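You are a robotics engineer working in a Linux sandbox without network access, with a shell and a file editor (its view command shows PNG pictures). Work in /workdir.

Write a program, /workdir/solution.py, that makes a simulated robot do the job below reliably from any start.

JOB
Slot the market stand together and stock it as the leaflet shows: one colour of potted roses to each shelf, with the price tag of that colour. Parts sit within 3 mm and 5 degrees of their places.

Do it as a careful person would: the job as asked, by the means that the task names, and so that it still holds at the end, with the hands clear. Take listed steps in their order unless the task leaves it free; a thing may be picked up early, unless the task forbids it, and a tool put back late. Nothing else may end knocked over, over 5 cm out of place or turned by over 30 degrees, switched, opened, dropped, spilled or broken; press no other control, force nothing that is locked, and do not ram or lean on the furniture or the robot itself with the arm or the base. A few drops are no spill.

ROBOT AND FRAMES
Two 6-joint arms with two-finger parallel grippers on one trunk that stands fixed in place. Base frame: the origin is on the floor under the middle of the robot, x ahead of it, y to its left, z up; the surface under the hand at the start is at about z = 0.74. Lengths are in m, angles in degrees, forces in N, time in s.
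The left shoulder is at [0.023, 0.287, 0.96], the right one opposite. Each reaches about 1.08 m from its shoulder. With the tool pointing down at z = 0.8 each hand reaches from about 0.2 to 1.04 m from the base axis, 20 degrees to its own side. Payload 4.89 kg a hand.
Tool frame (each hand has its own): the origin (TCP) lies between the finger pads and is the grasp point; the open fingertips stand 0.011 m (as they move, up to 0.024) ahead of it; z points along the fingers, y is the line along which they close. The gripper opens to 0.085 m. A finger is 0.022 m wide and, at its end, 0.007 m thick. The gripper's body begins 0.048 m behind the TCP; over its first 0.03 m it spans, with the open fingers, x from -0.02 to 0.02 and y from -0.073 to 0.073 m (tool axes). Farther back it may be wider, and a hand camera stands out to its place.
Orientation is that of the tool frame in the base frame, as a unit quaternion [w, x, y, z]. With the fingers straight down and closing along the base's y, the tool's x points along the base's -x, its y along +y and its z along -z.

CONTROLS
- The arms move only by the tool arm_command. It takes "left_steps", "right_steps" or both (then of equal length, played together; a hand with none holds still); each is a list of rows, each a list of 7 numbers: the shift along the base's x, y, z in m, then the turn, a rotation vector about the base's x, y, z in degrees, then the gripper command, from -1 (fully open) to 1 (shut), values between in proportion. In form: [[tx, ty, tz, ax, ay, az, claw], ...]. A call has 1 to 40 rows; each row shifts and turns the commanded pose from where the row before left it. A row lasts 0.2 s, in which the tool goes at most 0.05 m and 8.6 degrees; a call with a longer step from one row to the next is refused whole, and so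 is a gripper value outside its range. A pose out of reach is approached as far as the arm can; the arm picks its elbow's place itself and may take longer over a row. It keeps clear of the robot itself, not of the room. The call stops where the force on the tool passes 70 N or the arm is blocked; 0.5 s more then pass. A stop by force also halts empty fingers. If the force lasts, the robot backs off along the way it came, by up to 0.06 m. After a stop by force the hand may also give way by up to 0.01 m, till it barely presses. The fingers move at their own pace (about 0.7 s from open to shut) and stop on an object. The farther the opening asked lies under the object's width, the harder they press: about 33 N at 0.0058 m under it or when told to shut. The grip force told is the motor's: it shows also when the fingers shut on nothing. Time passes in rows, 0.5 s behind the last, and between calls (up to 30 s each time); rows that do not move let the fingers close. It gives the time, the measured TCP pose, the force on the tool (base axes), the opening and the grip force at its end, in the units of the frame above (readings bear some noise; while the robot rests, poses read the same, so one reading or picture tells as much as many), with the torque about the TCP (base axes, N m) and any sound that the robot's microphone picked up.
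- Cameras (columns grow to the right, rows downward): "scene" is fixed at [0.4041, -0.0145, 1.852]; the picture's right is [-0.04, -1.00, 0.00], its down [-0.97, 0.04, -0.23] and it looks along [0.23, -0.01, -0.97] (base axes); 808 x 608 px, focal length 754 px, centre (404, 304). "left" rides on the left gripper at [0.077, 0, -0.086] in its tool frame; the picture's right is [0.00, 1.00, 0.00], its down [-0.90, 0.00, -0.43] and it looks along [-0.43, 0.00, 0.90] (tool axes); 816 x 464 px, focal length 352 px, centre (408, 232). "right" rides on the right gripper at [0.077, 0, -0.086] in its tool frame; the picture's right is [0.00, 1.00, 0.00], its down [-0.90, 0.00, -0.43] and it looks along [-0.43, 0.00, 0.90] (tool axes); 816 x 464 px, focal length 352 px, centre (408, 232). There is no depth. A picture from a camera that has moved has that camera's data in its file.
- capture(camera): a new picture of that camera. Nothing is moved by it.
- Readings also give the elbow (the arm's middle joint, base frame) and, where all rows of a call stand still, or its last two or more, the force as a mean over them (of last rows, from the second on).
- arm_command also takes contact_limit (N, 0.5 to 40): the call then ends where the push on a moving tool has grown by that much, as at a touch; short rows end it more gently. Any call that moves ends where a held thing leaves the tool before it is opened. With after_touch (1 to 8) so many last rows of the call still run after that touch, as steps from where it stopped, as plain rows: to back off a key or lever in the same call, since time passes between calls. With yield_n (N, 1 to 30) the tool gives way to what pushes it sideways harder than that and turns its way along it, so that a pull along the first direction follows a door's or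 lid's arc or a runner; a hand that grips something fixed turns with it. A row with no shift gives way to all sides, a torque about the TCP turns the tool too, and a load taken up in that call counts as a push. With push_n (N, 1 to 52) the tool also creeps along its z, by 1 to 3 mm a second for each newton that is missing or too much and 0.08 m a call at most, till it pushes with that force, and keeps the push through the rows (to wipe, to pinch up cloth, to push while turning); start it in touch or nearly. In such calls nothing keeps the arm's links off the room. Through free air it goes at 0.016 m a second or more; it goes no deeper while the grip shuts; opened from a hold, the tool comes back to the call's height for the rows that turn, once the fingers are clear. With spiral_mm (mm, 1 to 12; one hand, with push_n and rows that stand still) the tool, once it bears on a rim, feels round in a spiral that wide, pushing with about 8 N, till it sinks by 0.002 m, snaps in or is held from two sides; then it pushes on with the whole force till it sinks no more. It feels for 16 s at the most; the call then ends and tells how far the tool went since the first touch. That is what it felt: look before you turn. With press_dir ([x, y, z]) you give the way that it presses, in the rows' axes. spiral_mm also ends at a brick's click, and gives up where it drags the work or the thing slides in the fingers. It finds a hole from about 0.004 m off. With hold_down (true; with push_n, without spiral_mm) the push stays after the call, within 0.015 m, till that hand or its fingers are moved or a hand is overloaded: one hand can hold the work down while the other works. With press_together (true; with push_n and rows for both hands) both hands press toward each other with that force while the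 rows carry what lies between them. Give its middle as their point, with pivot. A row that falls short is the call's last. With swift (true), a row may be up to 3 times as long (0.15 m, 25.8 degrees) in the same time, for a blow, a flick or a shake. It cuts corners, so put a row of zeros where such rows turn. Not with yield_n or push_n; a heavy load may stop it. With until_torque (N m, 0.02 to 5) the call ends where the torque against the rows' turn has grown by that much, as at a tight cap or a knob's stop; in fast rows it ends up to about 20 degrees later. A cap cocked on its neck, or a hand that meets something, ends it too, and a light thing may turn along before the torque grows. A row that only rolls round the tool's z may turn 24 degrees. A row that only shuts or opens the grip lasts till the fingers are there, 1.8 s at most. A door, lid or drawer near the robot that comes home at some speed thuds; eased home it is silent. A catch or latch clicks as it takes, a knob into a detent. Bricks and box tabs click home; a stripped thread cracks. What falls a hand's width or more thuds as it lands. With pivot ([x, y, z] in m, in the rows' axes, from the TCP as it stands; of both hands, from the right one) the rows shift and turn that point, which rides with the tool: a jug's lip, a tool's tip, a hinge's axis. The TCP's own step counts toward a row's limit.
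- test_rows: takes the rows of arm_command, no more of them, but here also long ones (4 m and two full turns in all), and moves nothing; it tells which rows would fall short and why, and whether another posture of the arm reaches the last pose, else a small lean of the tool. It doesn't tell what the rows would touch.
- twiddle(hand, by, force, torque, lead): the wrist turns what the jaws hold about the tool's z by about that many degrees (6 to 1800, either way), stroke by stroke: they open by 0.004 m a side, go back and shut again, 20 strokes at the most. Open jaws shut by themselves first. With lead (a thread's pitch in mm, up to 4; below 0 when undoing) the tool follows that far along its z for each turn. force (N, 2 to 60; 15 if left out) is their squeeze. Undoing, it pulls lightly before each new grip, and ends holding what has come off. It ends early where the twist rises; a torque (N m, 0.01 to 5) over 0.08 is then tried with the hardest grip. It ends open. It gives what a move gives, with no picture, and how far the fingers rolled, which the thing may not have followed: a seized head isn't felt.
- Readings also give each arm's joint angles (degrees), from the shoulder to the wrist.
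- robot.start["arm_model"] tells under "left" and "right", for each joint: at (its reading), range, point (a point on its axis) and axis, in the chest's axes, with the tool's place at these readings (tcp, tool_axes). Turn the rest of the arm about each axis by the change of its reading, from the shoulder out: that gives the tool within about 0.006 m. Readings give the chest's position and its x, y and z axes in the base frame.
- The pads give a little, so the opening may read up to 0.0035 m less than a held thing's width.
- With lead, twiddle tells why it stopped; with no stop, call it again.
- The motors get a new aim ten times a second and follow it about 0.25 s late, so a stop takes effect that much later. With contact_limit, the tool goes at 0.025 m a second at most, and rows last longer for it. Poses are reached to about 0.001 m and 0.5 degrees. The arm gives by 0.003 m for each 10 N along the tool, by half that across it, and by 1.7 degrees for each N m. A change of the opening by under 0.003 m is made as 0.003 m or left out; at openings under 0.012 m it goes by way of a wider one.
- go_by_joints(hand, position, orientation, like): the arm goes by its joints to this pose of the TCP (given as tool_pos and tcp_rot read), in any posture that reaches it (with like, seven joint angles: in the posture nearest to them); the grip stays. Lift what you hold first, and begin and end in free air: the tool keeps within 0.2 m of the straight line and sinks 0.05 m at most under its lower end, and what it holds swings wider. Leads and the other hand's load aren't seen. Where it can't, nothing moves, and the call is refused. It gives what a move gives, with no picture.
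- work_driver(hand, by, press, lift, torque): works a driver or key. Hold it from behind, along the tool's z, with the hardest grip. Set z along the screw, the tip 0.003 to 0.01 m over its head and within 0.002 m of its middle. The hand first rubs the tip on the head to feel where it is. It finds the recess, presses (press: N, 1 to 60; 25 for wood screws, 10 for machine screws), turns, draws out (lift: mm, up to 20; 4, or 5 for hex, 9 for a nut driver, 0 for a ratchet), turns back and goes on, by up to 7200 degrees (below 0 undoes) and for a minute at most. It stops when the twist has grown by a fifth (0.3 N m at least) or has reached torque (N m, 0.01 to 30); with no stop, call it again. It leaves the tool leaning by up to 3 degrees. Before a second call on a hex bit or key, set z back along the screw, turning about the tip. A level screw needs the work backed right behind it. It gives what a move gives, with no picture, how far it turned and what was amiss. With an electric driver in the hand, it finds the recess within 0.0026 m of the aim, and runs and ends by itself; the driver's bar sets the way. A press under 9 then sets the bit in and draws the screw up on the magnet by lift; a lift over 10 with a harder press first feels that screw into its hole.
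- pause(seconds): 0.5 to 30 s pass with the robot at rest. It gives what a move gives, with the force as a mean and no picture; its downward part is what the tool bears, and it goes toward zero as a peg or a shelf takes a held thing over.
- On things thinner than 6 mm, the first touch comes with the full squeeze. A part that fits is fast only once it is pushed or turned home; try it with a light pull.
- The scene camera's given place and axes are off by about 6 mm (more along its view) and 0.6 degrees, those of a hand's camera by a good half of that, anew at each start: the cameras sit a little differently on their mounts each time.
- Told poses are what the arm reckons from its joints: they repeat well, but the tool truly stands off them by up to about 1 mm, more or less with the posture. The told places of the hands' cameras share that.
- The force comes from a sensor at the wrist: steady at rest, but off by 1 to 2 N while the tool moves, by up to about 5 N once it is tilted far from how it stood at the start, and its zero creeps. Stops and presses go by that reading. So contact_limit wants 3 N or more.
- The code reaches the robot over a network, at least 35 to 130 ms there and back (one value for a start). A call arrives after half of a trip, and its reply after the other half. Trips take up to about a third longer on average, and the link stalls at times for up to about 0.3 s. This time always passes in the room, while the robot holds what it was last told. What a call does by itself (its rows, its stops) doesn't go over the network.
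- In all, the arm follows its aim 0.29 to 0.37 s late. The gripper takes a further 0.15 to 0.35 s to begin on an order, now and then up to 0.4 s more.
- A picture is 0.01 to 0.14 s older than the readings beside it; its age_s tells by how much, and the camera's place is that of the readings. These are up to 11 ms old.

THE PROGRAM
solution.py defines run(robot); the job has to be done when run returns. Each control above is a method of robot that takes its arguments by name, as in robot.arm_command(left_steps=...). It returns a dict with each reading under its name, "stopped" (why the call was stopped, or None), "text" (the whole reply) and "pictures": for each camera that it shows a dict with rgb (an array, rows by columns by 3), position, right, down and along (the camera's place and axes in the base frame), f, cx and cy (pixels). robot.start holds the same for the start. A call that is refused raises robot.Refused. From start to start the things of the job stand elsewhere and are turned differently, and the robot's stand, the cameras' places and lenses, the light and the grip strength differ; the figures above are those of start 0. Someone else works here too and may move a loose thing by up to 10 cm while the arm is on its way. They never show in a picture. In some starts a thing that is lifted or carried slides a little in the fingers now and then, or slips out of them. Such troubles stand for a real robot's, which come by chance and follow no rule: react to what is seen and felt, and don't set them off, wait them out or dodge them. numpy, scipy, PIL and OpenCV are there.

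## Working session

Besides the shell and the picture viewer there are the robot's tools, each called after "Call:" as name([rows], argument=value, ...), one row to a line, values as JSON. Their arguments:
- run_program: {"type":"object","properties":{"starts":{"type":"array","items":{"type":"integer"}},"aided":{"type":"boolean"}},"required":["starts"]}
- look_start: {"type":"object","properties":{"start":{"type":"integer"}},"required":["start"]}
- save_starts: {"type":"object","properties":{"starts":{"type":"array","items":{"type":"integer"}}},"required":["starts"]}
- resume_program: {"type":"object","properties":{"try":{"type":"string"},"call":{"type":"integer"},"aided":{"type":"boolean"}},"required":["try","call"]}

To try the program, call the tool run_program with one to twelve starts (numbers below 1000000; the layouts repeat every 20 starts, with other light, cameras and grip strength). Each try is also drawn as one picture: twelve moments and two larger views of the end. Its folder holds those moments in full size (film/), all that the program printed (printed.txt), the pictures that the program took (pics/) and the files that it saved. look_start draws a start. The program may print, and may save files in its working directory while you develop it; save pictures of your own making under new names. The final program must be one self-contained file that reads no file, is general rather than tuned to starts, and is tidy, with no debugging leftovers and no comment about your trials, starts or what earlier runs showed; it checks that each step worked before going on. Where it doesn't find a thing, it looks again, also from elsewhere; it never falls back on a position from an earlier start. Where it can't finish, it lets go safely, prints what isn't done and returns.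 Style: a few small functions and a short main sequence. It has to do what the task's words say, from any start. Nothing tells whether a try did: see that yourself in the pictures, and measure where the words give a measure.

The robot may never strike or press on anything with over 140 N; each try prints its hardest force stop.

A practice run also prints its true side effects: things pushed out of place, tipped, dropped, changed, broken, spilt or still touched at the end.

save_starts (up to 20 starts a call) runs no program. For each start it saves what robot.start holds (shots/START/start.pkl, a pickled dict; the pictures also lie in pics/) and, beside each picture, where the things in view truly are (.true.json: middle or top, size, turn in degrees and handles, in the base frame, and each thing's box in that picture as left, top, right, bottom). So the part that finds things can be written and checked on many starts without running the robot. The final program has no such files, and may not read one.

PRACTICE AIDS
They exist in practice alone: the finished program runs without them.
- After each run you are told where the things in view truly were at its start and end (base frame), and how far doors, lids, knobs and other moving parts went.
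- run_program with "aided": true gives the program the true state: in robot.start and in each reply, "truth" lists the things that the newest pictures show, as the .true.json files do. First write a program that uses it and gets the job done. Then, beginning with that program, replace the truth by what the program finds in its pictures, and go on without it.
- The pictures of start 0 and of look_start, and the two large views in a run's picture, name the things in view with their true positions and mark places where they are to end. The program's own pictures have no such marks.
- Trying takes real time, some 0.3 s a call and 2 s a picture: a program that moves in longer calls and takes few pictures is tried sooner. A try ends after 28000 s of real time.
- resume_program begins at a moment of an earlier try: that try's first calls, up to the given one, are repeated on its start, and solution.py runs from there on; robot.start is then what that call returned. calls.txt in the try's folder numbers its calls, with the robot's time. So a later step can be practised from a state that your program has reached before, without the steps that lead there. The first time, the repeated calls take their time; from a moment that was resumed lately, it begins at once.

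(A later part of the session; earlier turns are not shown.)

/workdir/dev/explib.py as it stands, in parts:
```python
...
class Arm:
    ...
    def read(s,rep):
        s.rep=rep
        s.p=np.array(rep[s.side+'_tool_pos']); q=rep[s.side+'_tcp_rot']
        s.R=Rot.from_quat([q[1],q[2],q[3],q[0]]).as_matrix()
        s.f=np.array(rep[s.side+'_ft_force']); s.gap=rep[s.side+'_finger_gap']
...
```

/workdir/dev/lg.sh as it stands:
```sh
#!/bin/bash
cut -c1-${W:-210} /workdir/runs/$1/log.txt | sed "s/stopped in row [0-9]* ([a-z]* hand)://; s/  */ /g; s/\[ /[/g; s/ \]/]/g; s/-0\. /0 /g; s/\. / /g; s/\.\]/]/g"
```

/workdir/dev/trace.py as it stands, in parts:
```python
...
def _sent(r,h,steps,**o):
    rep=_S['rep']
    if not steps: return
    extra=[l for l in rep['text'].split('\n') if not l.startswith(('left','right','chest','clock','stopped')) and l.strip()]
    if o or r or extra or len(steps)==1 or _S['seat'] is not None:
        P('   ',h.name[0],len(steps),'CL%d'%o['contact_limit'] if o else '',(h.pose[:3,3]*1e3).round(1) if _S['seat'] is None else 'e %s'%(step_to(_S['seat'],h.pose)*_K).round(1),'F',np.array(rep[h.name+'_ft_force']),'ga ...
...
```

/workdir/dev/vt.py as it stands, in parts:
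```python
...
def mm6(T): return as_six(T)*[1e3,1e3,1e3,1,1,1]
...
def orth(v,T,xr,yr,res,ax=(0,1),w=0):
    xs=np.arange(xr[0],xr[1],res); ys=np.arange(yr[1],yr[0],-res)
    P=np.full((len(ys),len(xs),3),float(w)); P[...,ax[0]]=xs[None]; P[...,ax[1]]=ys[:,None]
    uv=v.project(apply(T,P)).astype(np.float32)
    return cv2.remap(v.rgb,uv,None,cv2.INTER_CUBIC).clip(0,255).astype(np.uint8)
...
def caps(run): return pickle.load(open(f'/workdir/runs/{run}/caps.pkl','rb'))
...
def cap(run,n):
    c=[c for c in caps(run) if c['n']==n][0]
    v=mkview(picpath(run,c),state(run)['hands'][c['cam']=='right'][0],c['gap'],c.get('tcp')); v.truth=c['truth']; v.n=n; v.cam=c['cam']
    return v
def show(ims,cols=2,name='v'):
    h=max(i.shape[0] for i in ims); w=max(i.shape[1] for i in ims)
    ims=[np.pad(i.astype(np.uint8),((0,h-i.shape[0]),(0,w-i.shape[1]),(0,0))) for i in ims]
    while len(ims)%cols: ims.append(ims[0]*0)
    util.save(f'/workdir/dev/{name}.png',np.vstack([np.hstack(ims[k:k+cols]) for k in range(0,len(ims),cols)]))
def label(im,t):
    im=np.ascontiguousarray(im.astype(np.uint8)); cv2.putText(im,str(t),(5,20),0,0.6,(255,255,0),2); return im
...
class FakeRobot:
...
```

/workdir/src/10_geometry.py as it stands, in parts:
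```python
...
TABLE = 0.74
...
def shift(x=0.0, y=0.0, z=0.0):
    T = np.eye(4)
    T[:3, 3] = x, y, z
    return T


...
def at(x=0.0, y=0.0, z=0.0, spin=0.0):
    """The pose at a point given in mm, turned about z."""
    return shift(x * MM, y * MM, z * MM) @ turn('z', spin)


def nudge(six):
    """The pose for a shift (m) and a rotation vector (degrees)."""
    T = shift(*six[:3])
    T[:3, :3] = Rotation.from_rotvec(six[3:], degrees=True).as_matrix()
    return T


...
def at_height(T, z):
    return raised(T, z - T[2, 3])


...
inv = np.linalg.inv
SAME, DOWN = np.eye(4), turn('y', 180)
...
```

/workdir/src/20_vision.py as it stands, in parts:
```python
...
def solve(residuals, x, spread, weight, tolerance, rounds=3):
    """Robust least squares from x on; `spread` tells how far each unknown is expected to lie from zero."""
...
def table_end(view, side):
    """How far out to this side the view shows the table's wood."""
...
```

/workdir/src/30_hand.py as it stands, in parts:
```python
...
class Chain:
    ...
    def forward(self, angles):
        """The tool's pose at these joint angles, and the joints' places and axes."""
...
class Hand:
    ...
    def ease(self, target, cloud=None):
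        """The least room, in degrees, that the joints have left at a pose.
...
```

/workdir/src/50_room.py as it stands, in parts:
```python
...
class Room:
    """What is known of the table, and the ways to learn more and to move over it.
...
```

```bash
cd /workdir; dev/lg.sh 015_start5 | grep -v capture | head -230 | cut -c1-170
```

```text
[17 28] calib left 8 [700.84 -32.18 758 -90.87] [1.53 -2.4 0.48 -0.22 -0.06 0.35] bound 0.645
[34 58] calib right 8 [701.18 -32.34 758 -90.78] [-0.76 -1.83 3.68 -0.55 0.18 0.1] bound 0.700
[34 58] stock 16 12s {'side': [[665, -428, 758, -91], [666, -384, 758, -91]], 'shelf': [[683, 384, 770, -4], [672, 238, 770, -4], [677, 311, 770, -4]], 'purple rose': [[6
[36 74] stray purple [544 -423 778]
[46 93] rescan 5 [544 -423 778] 1s {'purple rose': [[627, -202, 758, 0], [556, -269, 758, 0], [542, -388, 796, 90, 'TILT 90']], 'red rose': [[693, -209, 758, 0], [692, -2
[46 93] stray yellow [799 -402 778]
[56 112] rescan 5 [799 -402 778] 0s {'purple rose': [[627, -202, 758, 0], [556, -269, 758, 0], [542, -388, 796, 90, 'TILT 90']], 'red rose': [[693, -209, 758, 0], [692, -
[62 119] stock 3 2s {'side': [[665, -428, 758, -91], [666, -384, 758, -91]], 'shelf': [[683, 384, 770, -4], [672, 238, 770, -4], [677, 311, 770, -4]], 'purple rose': [[62
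[70 132] stock 4 3s {'side': [[665, -428, 758, -91], [666, -384, 758, -91]], 'shelf': [[683, 384, 770, -4], [672, 238, 770, -4], [677, 311, 770, -4]], 'purple rose': [[62
[77 143] stock 3 3s {'side': [[665, -428, 758, -91], [666, -384, 758, -91]], 'shelf': [[683, 384, 770, -4], [672, 238, 770, -4], [677, 311, 770, -4]], 'sign': [[667, 170,
[77 143] ===== side [-110 0 0]
[77 143] plan 0.0 right at [666 -384 758 -91] grasp [0 29 104 0 0 90] tool [695 -384 862 0 0 -1]
[80 152] confirm side q0.73 [0.1 -0.3 0 0 0 -0.1]
[81 155] r 15 CL5 [695 -384.1 861.9] F [0.3 -0.4 0] gap 20.5 
[82 157] r 1 [695 -384.1 861.9] F [0.1 -0.6 0.4] gap 6.1 
[84 161] in_hand side [-0.2 0 0 0 -0.1 -0.1]
[84 161] stand 1 q0.93 [0.04 0.39 0.03]
[85 168] r 28 CL5 e [0.8 -0.4 15 0 -0.1 -0.2] F [0.1 -0.7 -1.1] gap 6.1 
[86 170] r 8 CL4 e [0.5 -0.2 0 0 -0.1 -0.2] F [-0.4 -1.1 -0.2] gap 6.1 TOUCH
[86 170] inserted side calls 2 [0.5 -0.2 0 0 -0.1 -0.2] early 0.0
[87 172] r 1 [733 76.9 861.9] F [0.3 -1.1 -0.6] gap 20.1 
[90 175] stand 1 q0.97 [-0.03 -0.2 -0.1]
[90 175] over_seat side [0 0.1 -0.1 -0.1 -0.1 -0] miss 0.6
[90 175] ===== side [110 0 0]
[90 175] plan 0.0 right at [665 -428 758 -91] grasp [0 29 104 0 0 90] tool [694 -429 862 0 0 -1]
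[92 178] confirm side q0.74 [0.1 -0.3 0 0 0 0.1]
[93 182] r 15 CL5 [693.8 -429.4 862.6] F [-0.2 -0.6 -0.3] gap 20.1 
[94 183] r 1 [693.8 -429.4 862.6] F [-0.6 -0.7 -0.1] gap 6.1 
[96 187] in_hand side [-0.2 0 -0.1 0 0 -0.1]
[96 187] stand 1 q0.93 [0.19 0.26 -0.02]
[97 193] r 28 CL5 e [-0.2 -0.8 15.5 0 0 0] F [-0.2 -0.3 -0.7] gap 6.1 
[98 196] r 8 CL4 e [-0.4 0 0.1 0.1 0 0] F [-0.1 -0.2 0.8] gap 6.1 TOUCH
[98 196] inserted side calls 2 [-0.4 0 0.1 0.1 0 0] early 0.0
[99 197] r 1 [728.5 -143.1 862.6] F [-0.1 -0.7 0.1] gap 20.1 
[102 200] stand 1 q0.91 [-0.18 0.02 0.01]
[102 200] over_seat side [0.1 -0.3 -0.2 -0.1 0 -0] miss 0.5
[102 200] ===== shelf [0 -62 26]
[102 200] plan 0.5 left at [677 311 770 -4] grasp [0 0 13 0 0 0] tool [677 311 783 0 0 -4]
[105 206] confirm shelf q0.80 [-0.1 -0.3 0 0 0 -0]
[106 210] l 15 CL5 [676.8 311.2 782.9] F [0.2 0.4 0.6] gap 58.5 
[107 212] l 1 [676.9 311.2 783] F [0.3 0.4 0.5] gap 44.8 
[109 217] in_hand shelf [0 -0.1 0.1 -0.1 -0.2 -0.2]
[109 217] stand 1 q0.80 [-0.3 -0.45 0.04]
[110 224] l 27 CL5 e [-0.9 -0.1 11.6 0 0 -0.1] F [0.7 0.2 0.5] gap 44.8 
[111 226] l 7 CL4 e [-0.8 0.2 -0.2 -0.4 0.1 0.1] F [0.8 0 0.8] gap 44.8 TOUCH
[111 226] inserted shelf calls 2 [-0.8 0.2 -0.2 -0.4 0.1 0.1] early 0.0
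[112 228] l 1 [638.6 -30.6 796.9] F [0 0.1 0.1] gap 58.1 
[115 233] stand 1 q0.86 [0.15 -0.77 -0.09]
[115 233] over_seat shelf [0 -0.3 0.1 0.1 0 0] miss 0.4
[115 233] ===== shelf [0 -12 62]
[115 233] plan 0.5 left at [683 384 770 -4] grasp [0 0 13 0 0 0] tool [683 384 783 0 0 -4]
[117 237] confirm shelf q0.82 [0 0.1 0 0 0 -0]
[118 241] l 15 CL5 [682.9 384 783.2] F [0.2 0 0.5] gap 58.1 
[119 243] l 1 [682.9 384 783.3] F [0.1 0 0.5] gap 44.8 
[121 249] in_hand shelf [0.2 -0.1 0.2 0 0.1 0]
[121 249] stand 1 q0.80 [-0.52 0.01 0.18]
[122 255] l 27 CL5 e [0.6 -0.2 12.2 0.1 0.1 -0.1] F [0.4 0.3 0.1] gap 44.8 
[123 258] l 7 CL4 e [0.9 -0.5 0.1 0 0.2 -0.1] F [0.5 0.3 3.1] gap 44.8 
[123 258] inserted shelf calls 2 [0.9 -0.5 0.1 0 0.2 -0.1] early 0.0
[124 259] l 1 [689.5 -32.4 831.7] F [1.1 -0.2 0.4] gap 58.1 
[127 264] stand 1 q0.80 [0.4 -0.03 -0.18]
[127 264] over_seat shelf [0.3 0.5 0.1 0 0 0] miss 0.6
[127 264] ===== shelf [0 38 98]
[127 264] plan 0.5 left at [672 238 770 -4] grasp [0 0 13 0 0 0] tool [672 238 783 0 0 -4]
[129 267] confirm shelf q0.83 [0.1 0.1 0 0 0 -0]
[130 271] l 15 CL5 [672.6 237.3 783.2] F [0.2 0.2 0.2] gap 58.1 
[131 272] l 1 [672.8 237.2 783.5] F [0.2 0.1 1] gap 44.8 
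[133 277] in_hand shelf [0 -0.1 -0.1 0 0.1 -0.1]
[133 277] stand 1 q0.79 [-0.16 0.25 0.11]
[134 284] l 27 CL5 e [1.3 -1.1 12.9 0 0 0] F [0.3 -0.1 0.3] gap 44.8 
[135 286] l 7 CL4 e [0.8 -1.3 6.3 0 0 0] F [0.5 0.2 0.3] gap 44.8 TOUCH
[136 288] l 6 e [0.4 0.3 4.2 0 0 0] F [0.7 0.4 -0.1] gap 44.8 
[137 289] l 4 CL4 e [0.6 0.1 0.1 -0.2 0.1 0] F [0.3 0.1 1.6] gap 44.8 
[137 289] inserted shelf calls 4 [0.6 0.1 0.1 -0.2 0.1 0] early 0.0
[138 291] l 1 [739.2 -32.7 868.4] F [0.4 0.3 0.2] gap 58.1 
[141 296] stand 1 q0.76 [0.15 0.26 -0.09]
[141 296] over_seat shelf [0 0 0.2 0 0.1 0] miss 0.4
[141 296] ===== sign [0 76 146]
[141 296] plan 0.5 left at [667 170 758 176] grasp [-48 0 44 0 0 0] tool [619 173 802 0 0 -4]
[143 298] confirm sign q0.75 [0.3 -0.6 0 0 0 0]
[144 302] l 15 CL5 [619.2 173.5 802.8] F [0.5 0.2 0.7] gap 20.1 
[145 304] l 1 [619.2 173.5 802.7] F [0.5 0.3 0.3] gap 6.1 
[147 308] in_hand sign [0.6 -0.2 0 0 0 0]
[147 308] stand 1 q0.84 [0.13 -0.2 0.05]
[148 315] l 28 CL5 e [0 0.2 27.3 0.3 0 -0] F [0.5 -0.3 0.4] gap 6.1 
[149 318] l 13 CL4 e [0 0.1 0.2 0.3 0.1 -0] F [0.1 0.3 0.9] gap 6.1 TOUCH
[149 318] inserted sign calls 2 [0 0.1 0.2 0.3 0.1 -0] early 0.0
[150 320] l 1 [777.6 14.1 948.7] F [0.2 0 -0.3] gap 20.1 
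[153 325] stand 1 q0.78 [0.01 0.28 -0.08]
[153 325] over_seat sign [0.2 -0.1 0.4 0.3 -0.2 -0.1] miss 1.1
[153 325] ===== purple rose [-74 38 86]
[153 325] plan 0.1 right at [627 -202 758 0] grasp [0 0 34 0 0 90] tool [627 -202 792 0 0 -0]
[156 331] confirm purple rose [0.5 0.2]
[157 335] r 15 CL5 [627.1 -201.5 791.9] F [0.2 -0.8 0.2] gap 42.2 
[158 337] r 1 [627.2 -201.6 792] F [0.1 -0.6 0] gap 31.5 
[160 340] stand 1 q0.82 [-0.05 0.33 -0.01]
[161 343] r 9 CL5 e [0.7 0.4 21.4 -0.1 0 -0.2] F [-0.1 -1 -0.3] gap 31.5 
[162 345] r 7 CL4 e [-0.1 0.7 7.1 -0.1 0 -0.2] F [0.4 -0.5 0.2] gap 31.5 
[162 345] inserted purple rose calls 2 [-0.1 0.7 7.1 -0.1 0 -0.2] early 7.5
[163 346] r 1 [740.4 41.9 885.2] F [0.3 -0.6 0.6] gap 42.6 
[166 350] stand 1 q0.85 [0.17 -0.03 0.12]
[166 350] confirm purple rose [-0.1 0.9]
[166 350] over_seat purple rose [-0.9 -0.2 0 0 0 -0] miss 0.9
[166 350] ===== purple rose [-21 38 86]
[166 350] plan 0.8 right at [556 -269 758 0] grasp [0 0 34 0 0 90] tool [556 -269 792 0 0 -0]
[168 353] confirm purple rose [0.1 0.4]
[169 357] r 15 CL5 [556.6 -267.6 792.5] F [-0.1 -0.5 -0.1] gap 42.6 
[170 359] r 1 [556.5 -267.6 792.6] F [-0.1 -0.7 0.2] gap 31.5 
[172 362] stand 1 q0.82 [0.13 0.17 -0.02]
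[173 365] r 9 CL5 e [0.8 0.7 21.8 0 -0.1 0.3] F [0 -0.4 -0.1] gap 31.5 
[174 367] r 8 CL4 e [0.8 0.9 6.8 0 -0.1 0.3] F [-0.2 -0.8 -0.3] gap 31.5 
[174 367] inserted purple rose calls 2 [0.8 0.9 6.8 0 -0.1 0.3] early 6.9
[175 369] r 1 [741.1 -11.1 885.4] F [-0.3 -0.4 0.1] gap 42.6 
[178 372] stand 1 q0.83 [-0.12 -0.21 0.03]
[178 372] confirm purple rose [0.8 0.9]
[178 372] over_seat purple rose [-0.9 0.8 0 0 0 -0] miss 1.2
[178 372] ===== purple rose [32 38 86]
[178 372] plan inf
[178 372] plan inf
[178 372] plan 3.9 right at [542 -388 796 90] grasp [0 -12 22 69 -69 69] tool [542 -410 808 0 0 -90]
[180 379] confirm purple rose [0.1 -0.2]
[181 383] r 15 CL5 [542.3 -409.8 808.2] F [0.3 -0.6 -0.3] gap 42.6 
[182 384] r 1 [542.3 -409.8 808.2] F [0.2 -0.8 -0.3] gap 29.6 
[183 386] r 1 [542.3 -409.8 808.2] F [0.2 -0.9 0] gap 42.6 
[184 387] TROUBLE in pick the fingers did not close on it [542 -411 796]
[184 387] RECOVER [542 -411 796]
[186 393] r 1 [511.6 -409.7 960.6] F [-0.5 -0.7 0] gap 85.1 
[195 405] rescan 5 [542 -411 796] 0s {'purple rose': [[567, -397, 796, 56, 'TILT 90']], 'red rose': [[693, -209, 758, 0], [692, -271, 758, 0], [557, -331, 795, 27, 'TILT 
[195 405] plan 4.4 right at [567 -397 796 56] grasp [0 -4 34 16 -16 89] tool [544 -422 800 82 17 -100]
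[197 410] confirm purple rose [0.2 -0.1]
[198 413] r 15 CL5 [543.6 -421.7 800] F [0.6 3.1 -0.4] gap 42.6 
[199 416] r 1 [543.7 -421.4 800.5] F [1.2 2.9 0.9] gap 30.4 the held thing left the tool; the commanded pose is now the measured one
[200 417] r 1 [543.7 -421.4 800.5] F [1.2 2.8 -0.8] gap 42.2 
[201 419] TROUBLE in pick the fingers did not close on it [552 -414 796]
[201 419] RECOVER [552 -414 796]
[203 425] r 1 [521.5 -414.9 960.8] F [-0.5 -0.7 -0.1] gap 84.7 
[212 438] rescan 5 [552 -414 796] 0s {'purple rose': [[569, -400, 796, 56, 'TILT 90']], 'red rose': [[693, -209, 758, 0], [692, -271, 758, 0], [556, -328, 795, 37, 'TILT 
[212 438] plan 8.4 right at [569 -400 796 56] grasp [0 -4 34 16 -16 89] tool [547 -425 800 82 17 -100]
[213 441] r 16 [515.3 -442.1 875.4] F [0.5 1.5 -0.1] gap 42.2 the arm was blocked; the commanded pose is now the measured one the right forearm leant on something, up to
[213 441] TROUBLE in pick the right arm the arm was blocked; the commanded pose is now the measured one None
[213 441] plan 8.4 right at [569 -400 796 56] grasp [0 -4 34 16 -16 89] tool [547 -425 800 82 17 -100]
[214 444] r 15 [513.4 -431.7 999.6] F [1 0.8 -1.1] gap 42.2 the arm was blocked; the commanded pose is now the measured one the right forearm leant on something, up to 
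[214 444] TROUBLE in pick the right arm the arm was blocked; the commanded pose is now the measured one None
[214 444] plan 8.4 right at [569 -400 796 56] grasp [0 -4 34 16 -16 89] tool [547 -425 800 82 17 -100]
[215 448] r 13 [504.6 -463.5 819.2] F [1.2 3.5 -0.5] gap 42.2 stops so far: 2
[216 448] confirm purple rose None
[216 448] TROUBLE in pick it is not where it was [555 -417 796]
[216 448] RECOVER [555 -417 796]
[217 450] r 25 [505.8 -457.1 998.9] F [1.3 2.6 -0.6] gap 42.2 the arm was blocked; the commanded pose is now the measured one the right forearm leant on something, up to
[217 450] TROUBLE in recover the right arm the arm was blocked; the commanded pose is now the measured one None
[217 450] ===== purple tag [78 38 104]
[217 450] plan inf
[217 450] plan 1.1 right at [774 -215 758 90] grasp [-4 0 38 0 -15 0] tool [774 -220 796 12 -12 89]
[218 452] r 30 [510.6 -451.5 1000.1] F [0.8 1.8 -1.2] gap 16.0 the arm was blocked; the commanded pose is now the measured one the right forearm leant on something, up to
[218 452] TROUBLE in pick the right arm the arm was blocked; the commanded pose is now the measured one None
[218 452] plan inf
[218 452] plan 1.1 right at [774 -215 758 90] grasp [-4 0 38 0 -15 0] tool [774 -220 796 12 -12 89]
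[219 453] r 30 [513 -449 999.3] F [0.6 2.6 -0.7] gap 16.0 the arm was blocked; the commanded pose is now the measured one the right forearm leant on something, up to 
[219 453] TROUBLE in pick the right arm the arm was blocked; the commanded pose is now the measured one None
[219 453] plan inf
[219 453] plan 1.1 right at [774 -215 758 90] grasp [-4 0 38 0 -15 0] tool [774 -220 796 12 -12 89]
[220 454] r 30 [515.9 -446.3 999.3] F [0.5 2.4 -0.3] gap 16.0 the arm was blocked (forearm on something outside); the commanded pose is now t the right forearm leant on s
[220 454] TROUBLE in pick the right arm the arm was blocked (forearm on something outside); the commanded pose is now the measured one None
[220 454] plan inf
[220 454] plan 1.1 right at [774 -215 758 90] grasp [-4 0 38 0 -15 0] tool [774 -220 796 12 -12 89]
[221 456] r 30 [518.9 -442.3 999.2] F [0.3 2.8 -0.7] gap 16.0 the arm was blocked; the commanded pose is now the measured one the right forearm leant on something, up to 
[221 456] TROUBLE in pick the right arm the arm was blocked; the commanded pose is now the measured one None
[221 456] plan inf
[221 456] plan 1.1 right at [774 -215 758 90] grasp [-4 0 38 0 -15 0] tool [774 -220 796 12 -12 89]
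[222 458] r 30 [521.3 -428.6 999] F [0.8 2.1 -0.4] gap 16.0 the arm was blocked (forearm on something outside); the commanded pose is now t the right forearm leant on s
[222 458] TROUBLE in pick the right arm the arm was blocked (forearm on something outside); the commanded pose is now the measured one None
[222 458] plan inf
[222 458] plan 1.1 right at [774 -215 758 90] grasp [-4 0 38 0 -15 0] tool [774 -220 796 12 -12 89]
[223 465] r 30 [773.2 -233.8 852.7] F [0.1 -0.3 0.1] gap 16.0 stops so far: 8
[224 465] confirm purple tag q0.89 [0.5 0.2 0 0 0 -0.3]
[225 469] r 15 CL5 [773.7 -218.6 794.2] F [0.7 -0.4 0] gap 16.0 stops so far: 8
[226 470] r 1 [773.6 -218.6 794.2] F [0.4 -0.3 0] gap 2.7 stops so far: 8
[226 470] LAYDOWN [615 -428 758 -1] tilt 0
[227 476] r 26 [610.8 -427.5 828.3] F [0.5 0.3 0.5] gap 2.7 stops so far: 8
[228 478] r 7 CL5 e [-0.4 0.4 12.6 0.1 -0.1 -0.3] F [0.5 -0.1 0.6] gap 2.7 stops so far: 8
[229 481] r 8 CL4 e [-0.1 0.4 -0.2 0.1 -0.1 -0.3] F [1 -0.3 1] gap 2.7 TOUCH stops so far: 8
[229 481] inserted purple tag calls 2 [-0.1 0.4 -0.2 0.1 -0.1 -0.3] early 0.0
[230 482] r 1 [611 -427.2 794] F [0.7 0 0.1] gap 16.0 stops so far: 8
[231 484] r 4 [601.8 -427.5 827.6] F [0.4 -0.4 -0.1] gap 16.0 stops so far: 8
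[231 484] plan 0.5 right at [615 -428 758 -1] grasp [0 0 39 0 0 90] tool [615 -428 797 0 0 89]
[232 489] r 23 [614.7 -428.1 856.5] F [0.7 -0.8 0.1] gap 40.7 stops so far: 8
[233 489] confirm purple tag q1.00 [-1.1 0.5 0 0 0 -0.3]
[234 493] r 15 CL5 [613.7 -428.1 796.9] F [0.4 -0.5 -0.1] gap 40.7 stops so far: 8
[235 494] r 1 [613.6 -428.1 796.9] F [0.2 -0.4 0.3] gap 36.1 stops so far: 8
[236 500] r 23 [737.5 -111.2 945.9] F [0.3 -0.4 -0.1] gap 36.1 stops so far: 8
[237 500] in_hand purple tag [-0.4 0.1 1.2 0 -1.2 -0]
[237 500] stand 1 q0.83 [0.04 -0.07 -0.01]
[238 503] r 9 CL5 e [0.4 0 13.7 0 0 0.1] F [-0.1 -0.7 0.3] gap 36.1 stops so far: 8
[239 505] r 6 CL4 e [0.6 0.1 3.4 0 0 0.1] F [0.1 -0.3 -0.1] gap 36.1 stops so far: 8
[239 505] inserted purple tag calls 2 [0.6 0.1 3.4 0 0 0.1] early 3.3
[240 507] r 1 [738.3 -110.9 905.5] F [-0.1 -0.2 0] gap 41.0 stops so far: 8
[241 508] r 4 [738.3 -111.1 940.6] F [0.1 -1 -0.3] gap 41.0 stops so far: 8
[242 510] r 5 [738.2 -110.8 980.8] F [0.2 -0.4 0.3] gap 41.0 stops so far: 8
[243 510] stand 1 q0.85 [-0.44 -0.19 -0.01]
[243 510] over_seat purple tag [-0.1 0.6 -1.6 0 0 -0] miss 1.7
[243 510] ===== red rose [-74 -12 50]
[243 510] plan 0.1 right at [692 -271 758 0] grasp [0 0 34 0 0 90] tool [692 -271 792 0 0 -0]
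[244 514] r 12 [691.6 -271.2 852.5] F [-0.1 -0.6 0.6] gap 41.0 stops so far: 8
[245 514] confirm red rose [-0.1 -0.2]
[246 518] r 15 CL5 [691.7 -271.2 792.7] F [0.3 -0.5 0.1] gap 41.0 stops so far: 8
[247 519] r 1 [691.7 -271.2 792.8] F [-0.1 -0.5 0] gap 31.5 stops so far: 8
[248 524] r 19 [689.7 42 896.3] F [0.4 -0.7 -0.4] gap 31.5 stops so far: 8
[249 524] stand 1 q0.86 [0.33 0.15 0.02]
[250 526] r 9 CL5 e [0.5 -0.2 22.3 0.1 -0.1 0.2] F [-0.1 -0.9 0.5] gap 31.5 stops so far: 8
[251 529] r 8 CL4 e [0.6 -0.4 7.3 0.1 -0.1 0.2] F [-0.1 -0.4 -0.3] gap 31.5 stops so far: 8
[251 529] inserted red rose calls 2 [0.6 -0.4 7.3 0.1 -0.1 0.2] early 6.7
[252 530] r 1 [690.9 41.5 850.1] F [0.4 -0.7 0.2] gap 42.6 stops so far: 8
[253 532] r 4 [690.4 41.5 885.2] F [0 -0.4 -0.1] gap 42.6 stops so far: 8
[254 534] r 7 [690.6 41.9 924.3] F [0.3 -0.7 0.5] gap 42.6 stops so far: 8
[255 534] stand 1 q0.84 [0.09 -0.1 -0.02]
[255 534] confirm red rose [0.7 -0.1]
[255 534] over_seat red rose [0.1 0.7 0 0 0 -0] miss 0.7
[255 534] ===== red rose [-21 -12 50]
[255 534] plan 1.1 right at [693 -209 758 0] grasp [0 0 34 0 0 90] tool [693 -209 792 0 0 54]
[256 540] r 17 [692.8 -209.2 852.6] F [-0.3 -0.3 0.1] gap 42.6 stops so far: 8
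[257 540] confirm red rose [-0.3 -0]
[258 544] r 15 CL5 [693.2 -209.1 793.1] F [-0.3 -0.7 -0.4] gap 42.6 stops so far: 8
[259 545] r 1 [693.2 -209.1 793.2] F [-0.2 -0.9 -0.3] gap 31.2 stops so far: 8
[260 550] r 20 [689.7 -11.5 896.9] F [-0.3 -1.1 0.3] gap 31.2 stops so far: 8
[261 550] stand 1 q0.85 [-0.15 0.01 -0.01]
[262 553] r 9 CL5 e [-0.2 -0.2 22.6 0.1 0 0.1] F [0.5 -1.1 -0.1] gap 31.2 stops so far: 8
[263 555] r 8 CL4 e [0.3 -0.3 7.3 0.1 0 0.1] F [-0.3 -0.4 0.6] gap 31.2 stops so far: 8
[263 555] inserted red rose calls 2 [0.3 -0.3 7.3 0.1 0 0.1] early 6.3
[264 556] r 1 [689.9 -11.4 850.5] F [-0.1 -0.7 0.4] gap 42.2 stops so far: 8
[265 558] r 4 [689.4 -11.4 885.3] F [0.1 -0.4 -0.3] gap 42.2 stops so far: 8
```

View /workdir/runs/015_start5/film.png

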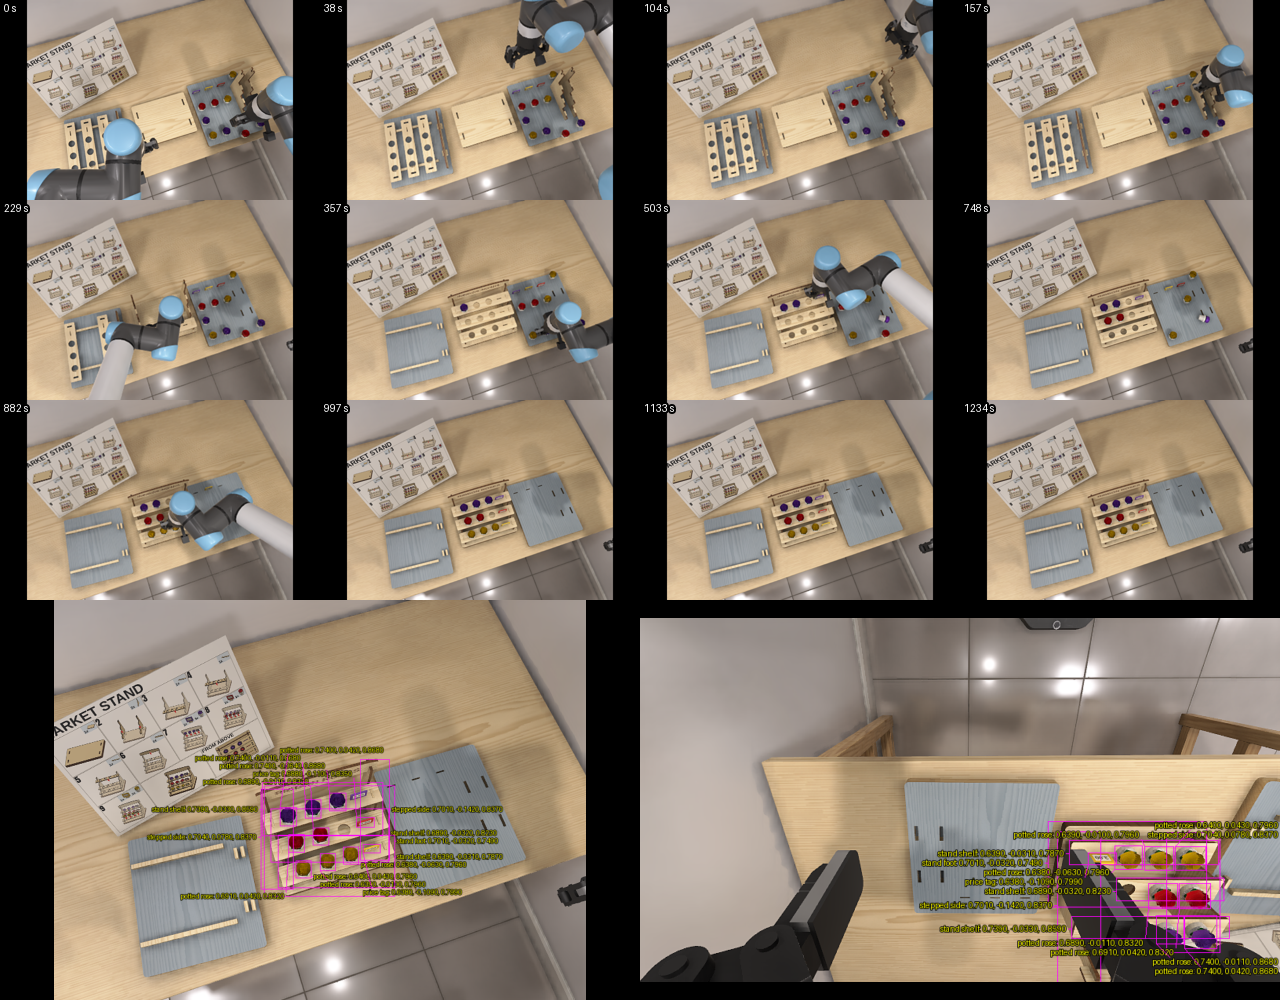

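```bash
cd /workdir; sed -i "s/l.startswith(('left','right','chest','clock','stopped'))/l.startswith(('left','right','chest','clock','stopped','stops so'))/" dev/trace.py; grep -a "leant" runs/015_start5/log.txt | cut -d']' -f4- | head -8 | cut -c1-330; W=420 dev/lg.sh 015_start5 | sed -n '/^\[267/,$p' | grep -E "TROUBLE|plan|rescan|stray|=====|blocked|LAY|left the|over_seat.*tag|in_hand|inserted.*tag|review|None" | sed 's/stops so far: [0-9]*//' | cut -c1-260 | head -70
```

```text
 gap 42.2 stopped in row 11 (right hand): the arm was blocked; the commanded pose is now the measured one the right forearm leant on something, up to 40 N stops so far: 1
 gap 42.2 stopped in row 7 (right hand): the arm was blocked; the commanded pose is now the measured one the right forearm leant on something, up to 25 N stops so far: 2
 gap 42.2 stopped in row 10 (right hand): the arm was blocked; the commanded pose is now the measured one the right forearm leant on something, up to 25 N stops so far: 3
 gap 16.0 stopped in row 3 (right hand): the arm was blocked; the commanded pose is now the measured one the right forearm leant on something, up to 26 N stops so far: 4
 gap 16.0 stopped in row 3 (right hand): the arm was blocked; the commanded pose is now the measured one the right forearm leant on something, up to 45 N stops so far: 5
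 gap 16.0 stopped in row 3 (right hand): the arm was blocked (forearm on something outside); the commanded pose is now t the right forearm leant on something, up to 41 N stops so far: 6
 gap 16.0 stopped in row 3 (right hand): the arm was blocked; the commanded pose is now the measured one the right forearm leant on something, up to 43 N stops so far: 7
 gap 16.0 stopped in row 2 (right hand): the arm was blocked (forearm on something outside); the commanded pose is now t the right forearm leant on something, up to 35 N stops so far: 8
[267 560] ===== red rose [32 -12 50]
[267 560] plan 7.4 left at [556 -328 795 37] grasp [0 -4 34 16 -16 89] tool [524 -339 799 91 -3 -122]
[269 569] l 27 [463.5 -282.8 1010] F [0.4 0.5 -2.3] gap 42.2 the arm was blocked (arm near the robot's body); the commanded pose is now the 
[269 569] TROUBLE in pick the left arm the arm was blocked (arm near the robot's body); the commanded pose is now the measured one None
[269 569] plan 7.4 left at [556 -328 795 37] grasp [0 -4 34 16 -16 89] tool [524 -339 799 91 -3 -122]
[271 570] confirm red rose None
[271 570] TROUBLE in pick it is not where it was [535 -336 795]
[283 596] rescan 5 [535 -336 795] 0s {'purple rose': [[601, -352, 774, 90, 'TILT 90']], 'red rose': [[553, -322, 795, 18, 'TILT 90']], 'yellow rose': [[557, -206, 758, 0], [691, -333, 758, 0], [795, -406, 758, 0]]} LACKS []
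[283 596] plan inf
[283 596] plan 3.4 right at [553 -322 795 18] grasp [0 9 30 -39 39 84] tool [529 -340 804 27 -34 23]
[287 608] r 1 [527.9 -341.5 804.2] F [0.3 1.6 -0.4] gap 38.8 the held thing left the tool; the commanded pose is now the measured one 
[289 611] TROUBLE in pick the fingers did not close on it [534 -334 795]
[300 634] rescan 5 [534 -334 795] 0s {'purple rose': [[601, -352, 774, 34, 'TILT 90']], 'red rose': [[552, -323, 795, 27, 'TILT 90']], 'yellow rose': [[557, -206, 758, 0], [691, -333, 758, 0], [795, -406, 758, 0]]} LACKS []
[300 634] plan 11.4 left at [552 -323 795 27] grasp [0 -4 34 16 -16 89] tool [522 -338 799 89 3 -116]
[300 634] plan 3.8 right at [552 -323 795 27] grasp [0 -8 31 33 -33 86] tool [526 -341 803 57 39 -145]
[306 650] TROUBLE in pick the fingers did not close on it [532 -334 795]
[317 675] rescan 5 [532 -334 795] 0s {'purple rose': [[601, -352, 774, 45, 'TILT 90']], 'yellow rose': [[557, -206, 758, 0], [691, -333, 758, 0], [795, -406, 758, 0]]} LACKS ['red rose']
[372 745] plan inf
[372 745] TROUBLE in fetch it is not to be seen None
[399 779] plan inf
[399 779] TROUBLE in fetch it is not to be seen None
[399 779] ===== red tag [78 -12 68]
[399 779] plan 0.0 right at [772 -339 758 89] grasp [0 0 39 0 0 90] tool [772 -339 797 0 0 -1]
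[406 795] in_hand red tag [-0.1 -0.1 0.2 0.2 -0.2 -0.7]
[408 800] inserted red tag calls 2 [0.1 0.6 4.9 -0.1 0.1 0.1] early 4.5
[412 805] over_seat red tag [0 0.7 -1.3 -0.3 0 -0.3] miss 1.6
[412 805] ===== yellow rose [-74 -62 14]
[412 805] plan 0.1 right at [557 -206 758 0] grasp [0 0 34 0 0 90] tool [557 -206 792 0 0 -0]
[424 830] ===== yellow rose [-21 -62 14]
[424 830] plan 0.8 right at [691 -333 758 0] grasp [0 0 34 0 0 90] tool [691 -333 792 0 0 -0]
[436 858] ===== yellow rose [32 -62 14]
[436 858] plan 0.8 right at [795 -406 758 0] grasp [0 0 34 0 0 90] tool [795 -406 792 0 0 -0]
[448 884] ===== yellow tag [78 -62 32]
[448 884] plan 2.5 right at [772 -277 758 89] grasp [0 0 39 0 0 90] tool [772 -277 797 0 0 -1]
[454 899] in_hand yellow tag [0.1 0.1 0.3 0 -0.1 0.1]
[456 904] inserted yellow tag calls 2 [-0.1 0.3 4.4 -0.2 -0.1 0.1] early 3.3
[460 909] over_seat yellow tag [-0.1 -0.2 -0.8 -0.7 0 -0] miss 0.8
[460 909] ===== review
[471 930] confirm purple rose None
[471 930] confirm purple rose None
[471 930] over_seat purple tag [-0.5 0.3 0.1 1 0.4 -0.1] miss 0.7
[471 930] confirm red rose None
[471 930] over_seat red tag [-0.2 0.4 -0.4 0.6 0.1 -0.3] miss 0.6
[471 930] over_seat yellow tag [-0.2 -0.6 0.2 -0.4 0.1 0.3] miss 0.8
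[471 930] ===== purple rose [32 38 86]
[471 930] plan inf
[471 930] plan 3.2 right at [601 -352 774 45] grasp [0 -12 36 33 -33 86] tool [580 -381 786 52 26 -117]
[475 949] LAYDOWN [795 -405 758 150] tilt 0
[480 963] plan 9.6 right at [795 -405 758 150] grasp [2 -3 34 22 -11 124] tool [792 -408 792 7 -19 42]
[492 992] ===== red rose [32 -12 50]
[520 1029] plan inf
[520 1029] TROUBLE in fetch it is not to be seen None
[547 1062] plan inf
[547 1062] TROUBLE in fetch it is not to be seen None
[574 1095] plan inf
[574 1095] TROUBLE in fetch it is not to be seen None
[601 1130] plan inf
[601 1130] TROUBLE in fetch it is not to be seen None
[628 1166] plan inf
[628 1166] TROUBLE in fetch it is not to be seen None
[655 1200] plan inf
[655 1200] TROUBLE in fetch it is not to be seen None
[655 1200] ===== review
[666 1222] confirm purple rose None
[666 1222] confirm purple rose None
[666 1222] over_seat purple tag [-0.5 0.3 0 0.6 0.6 -0.1] miss 0.6
[666 1222] confirm red rose None
[666 1222] over_seat red tag [-0.3 0.2 -0.5 0.2 0.3 -0.2] miss 0.7
[666 1222] over_seat yellow tag [-0.1 -0.7 0 -0.4 -0.1 0.1] miss 0.7
[666 1222] confirm purple rose None
```

```bash
cd /workdir; cat > /tmp/q.py <<'E'
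exec(open('/workdir/dev/vt.py').read())
room=Room(FakeRobot(5)); h=room.right; h.bound=.70
def T6(v): return nudge(np.r_[np.array(v[:3])*1e-3,v[3:]])@inv(DOWN)
for v in ([544,-422,800,82,17,-100],[547,-425,800,82,17,-100]):
    T=T6(v)
    for TT in (T,T@at(z=-60),at_height(T@at(z=-60),1.0)):
        a=h.chain.solve(TT); print(a,h.ease(TT)); print((h.chain.forward(a)[1][1:]*1e3).round().tolist())
print(h.chain.points*1e3,h.chain.axes,h.chain.home)
E
python3 /tmp/q.py; sed -n 210,218p runs/015_start5/calls.txt | cut -c1-200; ls runs/015_start5/film
```

```text
[-48.86  42.54 146.35 184.11  18.75  65.6 ] -1.0
[[164.0, -329.0, 960.0], [254.0, -632.0, 1273.0], [214.0, -586.0, 886.0], [310.0, -503.0, 886.0], [445.0, -513.0, 846.0]]
[-59.04  26.85 148.51 144.19  21.99  37.53] 6.988872492418491
[[178.0, -349.0, 960.0], [165.0, -581.0, 1339.0], [181.0, -608.0, 949.0], [290.0, -543.0, 949.0], [404.0, -552.0, 865.0]]
[-59.05 -10.81 140.09  98.11  21.99  37.53] 6.990226480044495
[[178.0, -349.0, 960.0], [25.0, -348.0, 1378.0], [181.0, -608.0, 1129.0], [290.0, -543.0, 1129.0], [404.0, -552.0, 1046.0]]
[-48.8   42.42 145.73 183.56  18.74  65.79] -1.0
[[164.0, -329.0, 960.0], [254.0, -631.0, 1274.0], [217.0, -589.0, 886.0], [313.0, -506.0, 886.0], [448.0, -516.0, 846.0]]
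[-58.85  27.09 147.89 144.21  21.89  37.96] 6.8921502362492575
[[178.0, -349.0, 960.0], [166.0, -582.0, 1338.0], [184.0, -611.0, 948.0], [293.0, -546.0, 948.0], [407.0, -555.0, 865.0]]
[-58.86 -10.05 139.64  98.82  21.89  37.96] 6.8933787188954305
[[178.0, -349.0, 960.0], [28.0, -353.0, 1379.0], [184.0, -611.0, 1129.0], [293.0, -546.0, 1129.0], [407.0, -555.0, 1046.0]]
[[  60.  -420.   960.1]
 [  60.2 -282.   960.1]
 [  84.6 -413.  1384.4]
 [ 446.1 -413.7 1233. ]
 [ 446.4 -286.7 1233. ]
 [ 546.3 -286.9 1132.9]] [[ 0.  0.  1.]
 [ 0.  1.  0.]
 [ 0.  1.  0.]
 [-0. -1.  0.]
 [-1.  0.  0.]
 [-0. -0. -1.]] [ -0.1    3.31 109.41 112.71  90.    -0.09]
210 435.0 s capture
211 437.6 s arm_command
212 437.6 s capture
213 441.0 s arm_command
214 443.9 s arm_command
215 447.6 s arm_command
216 447.6 s capture
217 450.4 s arm_command
218 451.7 s arm_command
00_0s.png
01_38s.png
02_104s.png
03_157s.png
04_229s.png
05_357s.png
06_503s.png
07_748s.png
08_882s.png
09_997s.png
10_1133s.png
11_1234s.png
```

```bash
cd /workdir; cat > /tmp/q.py <<'E'
exec(open('/workdir/dev/vt.py').read())
R='015_start5'
ims=[]
for c in caps(R):
    if c['cam']=='right' and c['n']<75:
        v=cap(R,c['n'])
        if v.tool[2,3]>1.07 and abs(v.tool[2,3]-1.08)<.003:
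            e=table_end(v,-1); print(c['n'],(v.tool[:3,3]*1e3).round(),e)
            if len(ims)<2 and v.tool[1,3]<-.3:
                im=orth(v,shift(z=TABLE),(0.3,1.0),(-0.9,-0.4),0.001); im[int((-0.4+e)*1e3)]=(255,0,0); ims.append(label(im,c['n']))
show(ims,2)
E
python3 /tmp/q.py
```

```text
20 [ 560. -240. 1079.] 0.6750000000000007
22 [ 720. -360. 1080.] 0.6750000000000007
24 [ 770. -200. 1080.] 0.6750000000000007
58 [ 560. -240. 1080.] 0.6750000000000007
60 [ 719. -359. 1079.] 0.6750000000000007
62 [ 769. -199. 1079.] 0.6750000000000007
64 [ 539. -419. 1079.] 0.6750000000000007
66 [ 739. -520. 1079.] 0.6750000000000007
68 [ 599. -550. 1079.] 0.6750000000000007
70 [ 659.  -49. 1079.] 0.6000000000000008
```

View /workdir/dev/v.png

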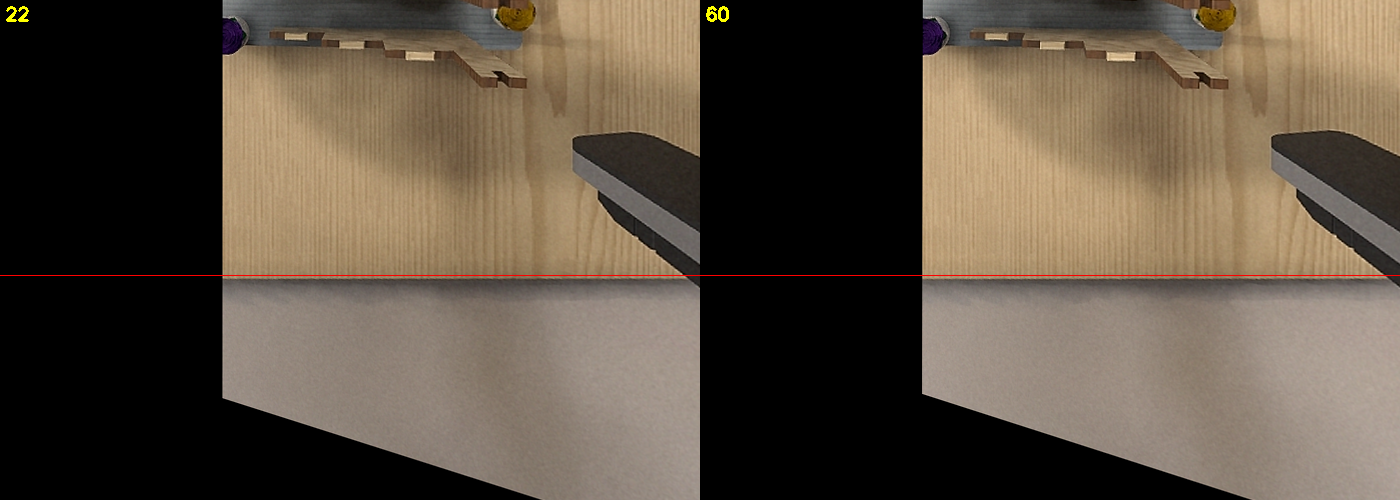

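```bash
cd /workdir; cat > /tmp/q.py <<'E'
exec(open('/workdir/dev/vt.py').read())
R='015_start5'
import PIL.Image as I
a=np.array(I.open('/workdir/runs/015_start5/film/11_1234s.png').convert('RGB'))
b=np.array(I.open('/workdir/shots/5/pics/000_right.png').convert('RGB'))
show([a,b,cap(R,216).rgb,cap(R,197).rgb],2)
for n in (197,216): print(mm6(cap(R,n).tool@DOWN))
room=Room(FakeRobot(5)); h=room.right
for n in (180,197,216):
    a=h.chain.solve(cap(R,n).tool); print(a,(h.chain.forward(a)[1][1:]*1e3).round().tolist())
print(h.chain.limits)
E
python3 /tmp/q.py
```

```text
[ 502.   -459.6   818.9    81.16   17.58 -100.46]
[ 504.6  -463.5   819.2    81.51   17.39 -100.15]
[-14.9   10.48 122.57 132.94  90.05  74.67] [[95.0, -287.0, 960.0], [137.0, -433.0, 1378.0], [413.0, -507.0, 1110.0], [446.0, -384.0, 1110.0], [542.0, -410.0, 1010.0]]
[-58.76  26.51 148.43 144.4   22.62  38.65] [[178.0, -348.0, 960.0], [164.0, -579.0, 1340.0], [182.0, -608.0, 950.0], [291.0, -542.0, 950.0], [404.0, -551.0, 866.0]]
[-58.82  26.72 147.74 143.54  22.34  38.04] [[178.0, -349.0, 960.0], [165.0, -580.0, 1340.0], [184.0, -612.0, 950.0], [293.0, -547.0, 950.0], [407.0, -555.0, 866.0]]
[[-170.  170.]
 [ -95.  112.]
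 [  10.  164.]
 [ -66.  273.]
 [  15.  165.]
 [-175.  175.]]
```

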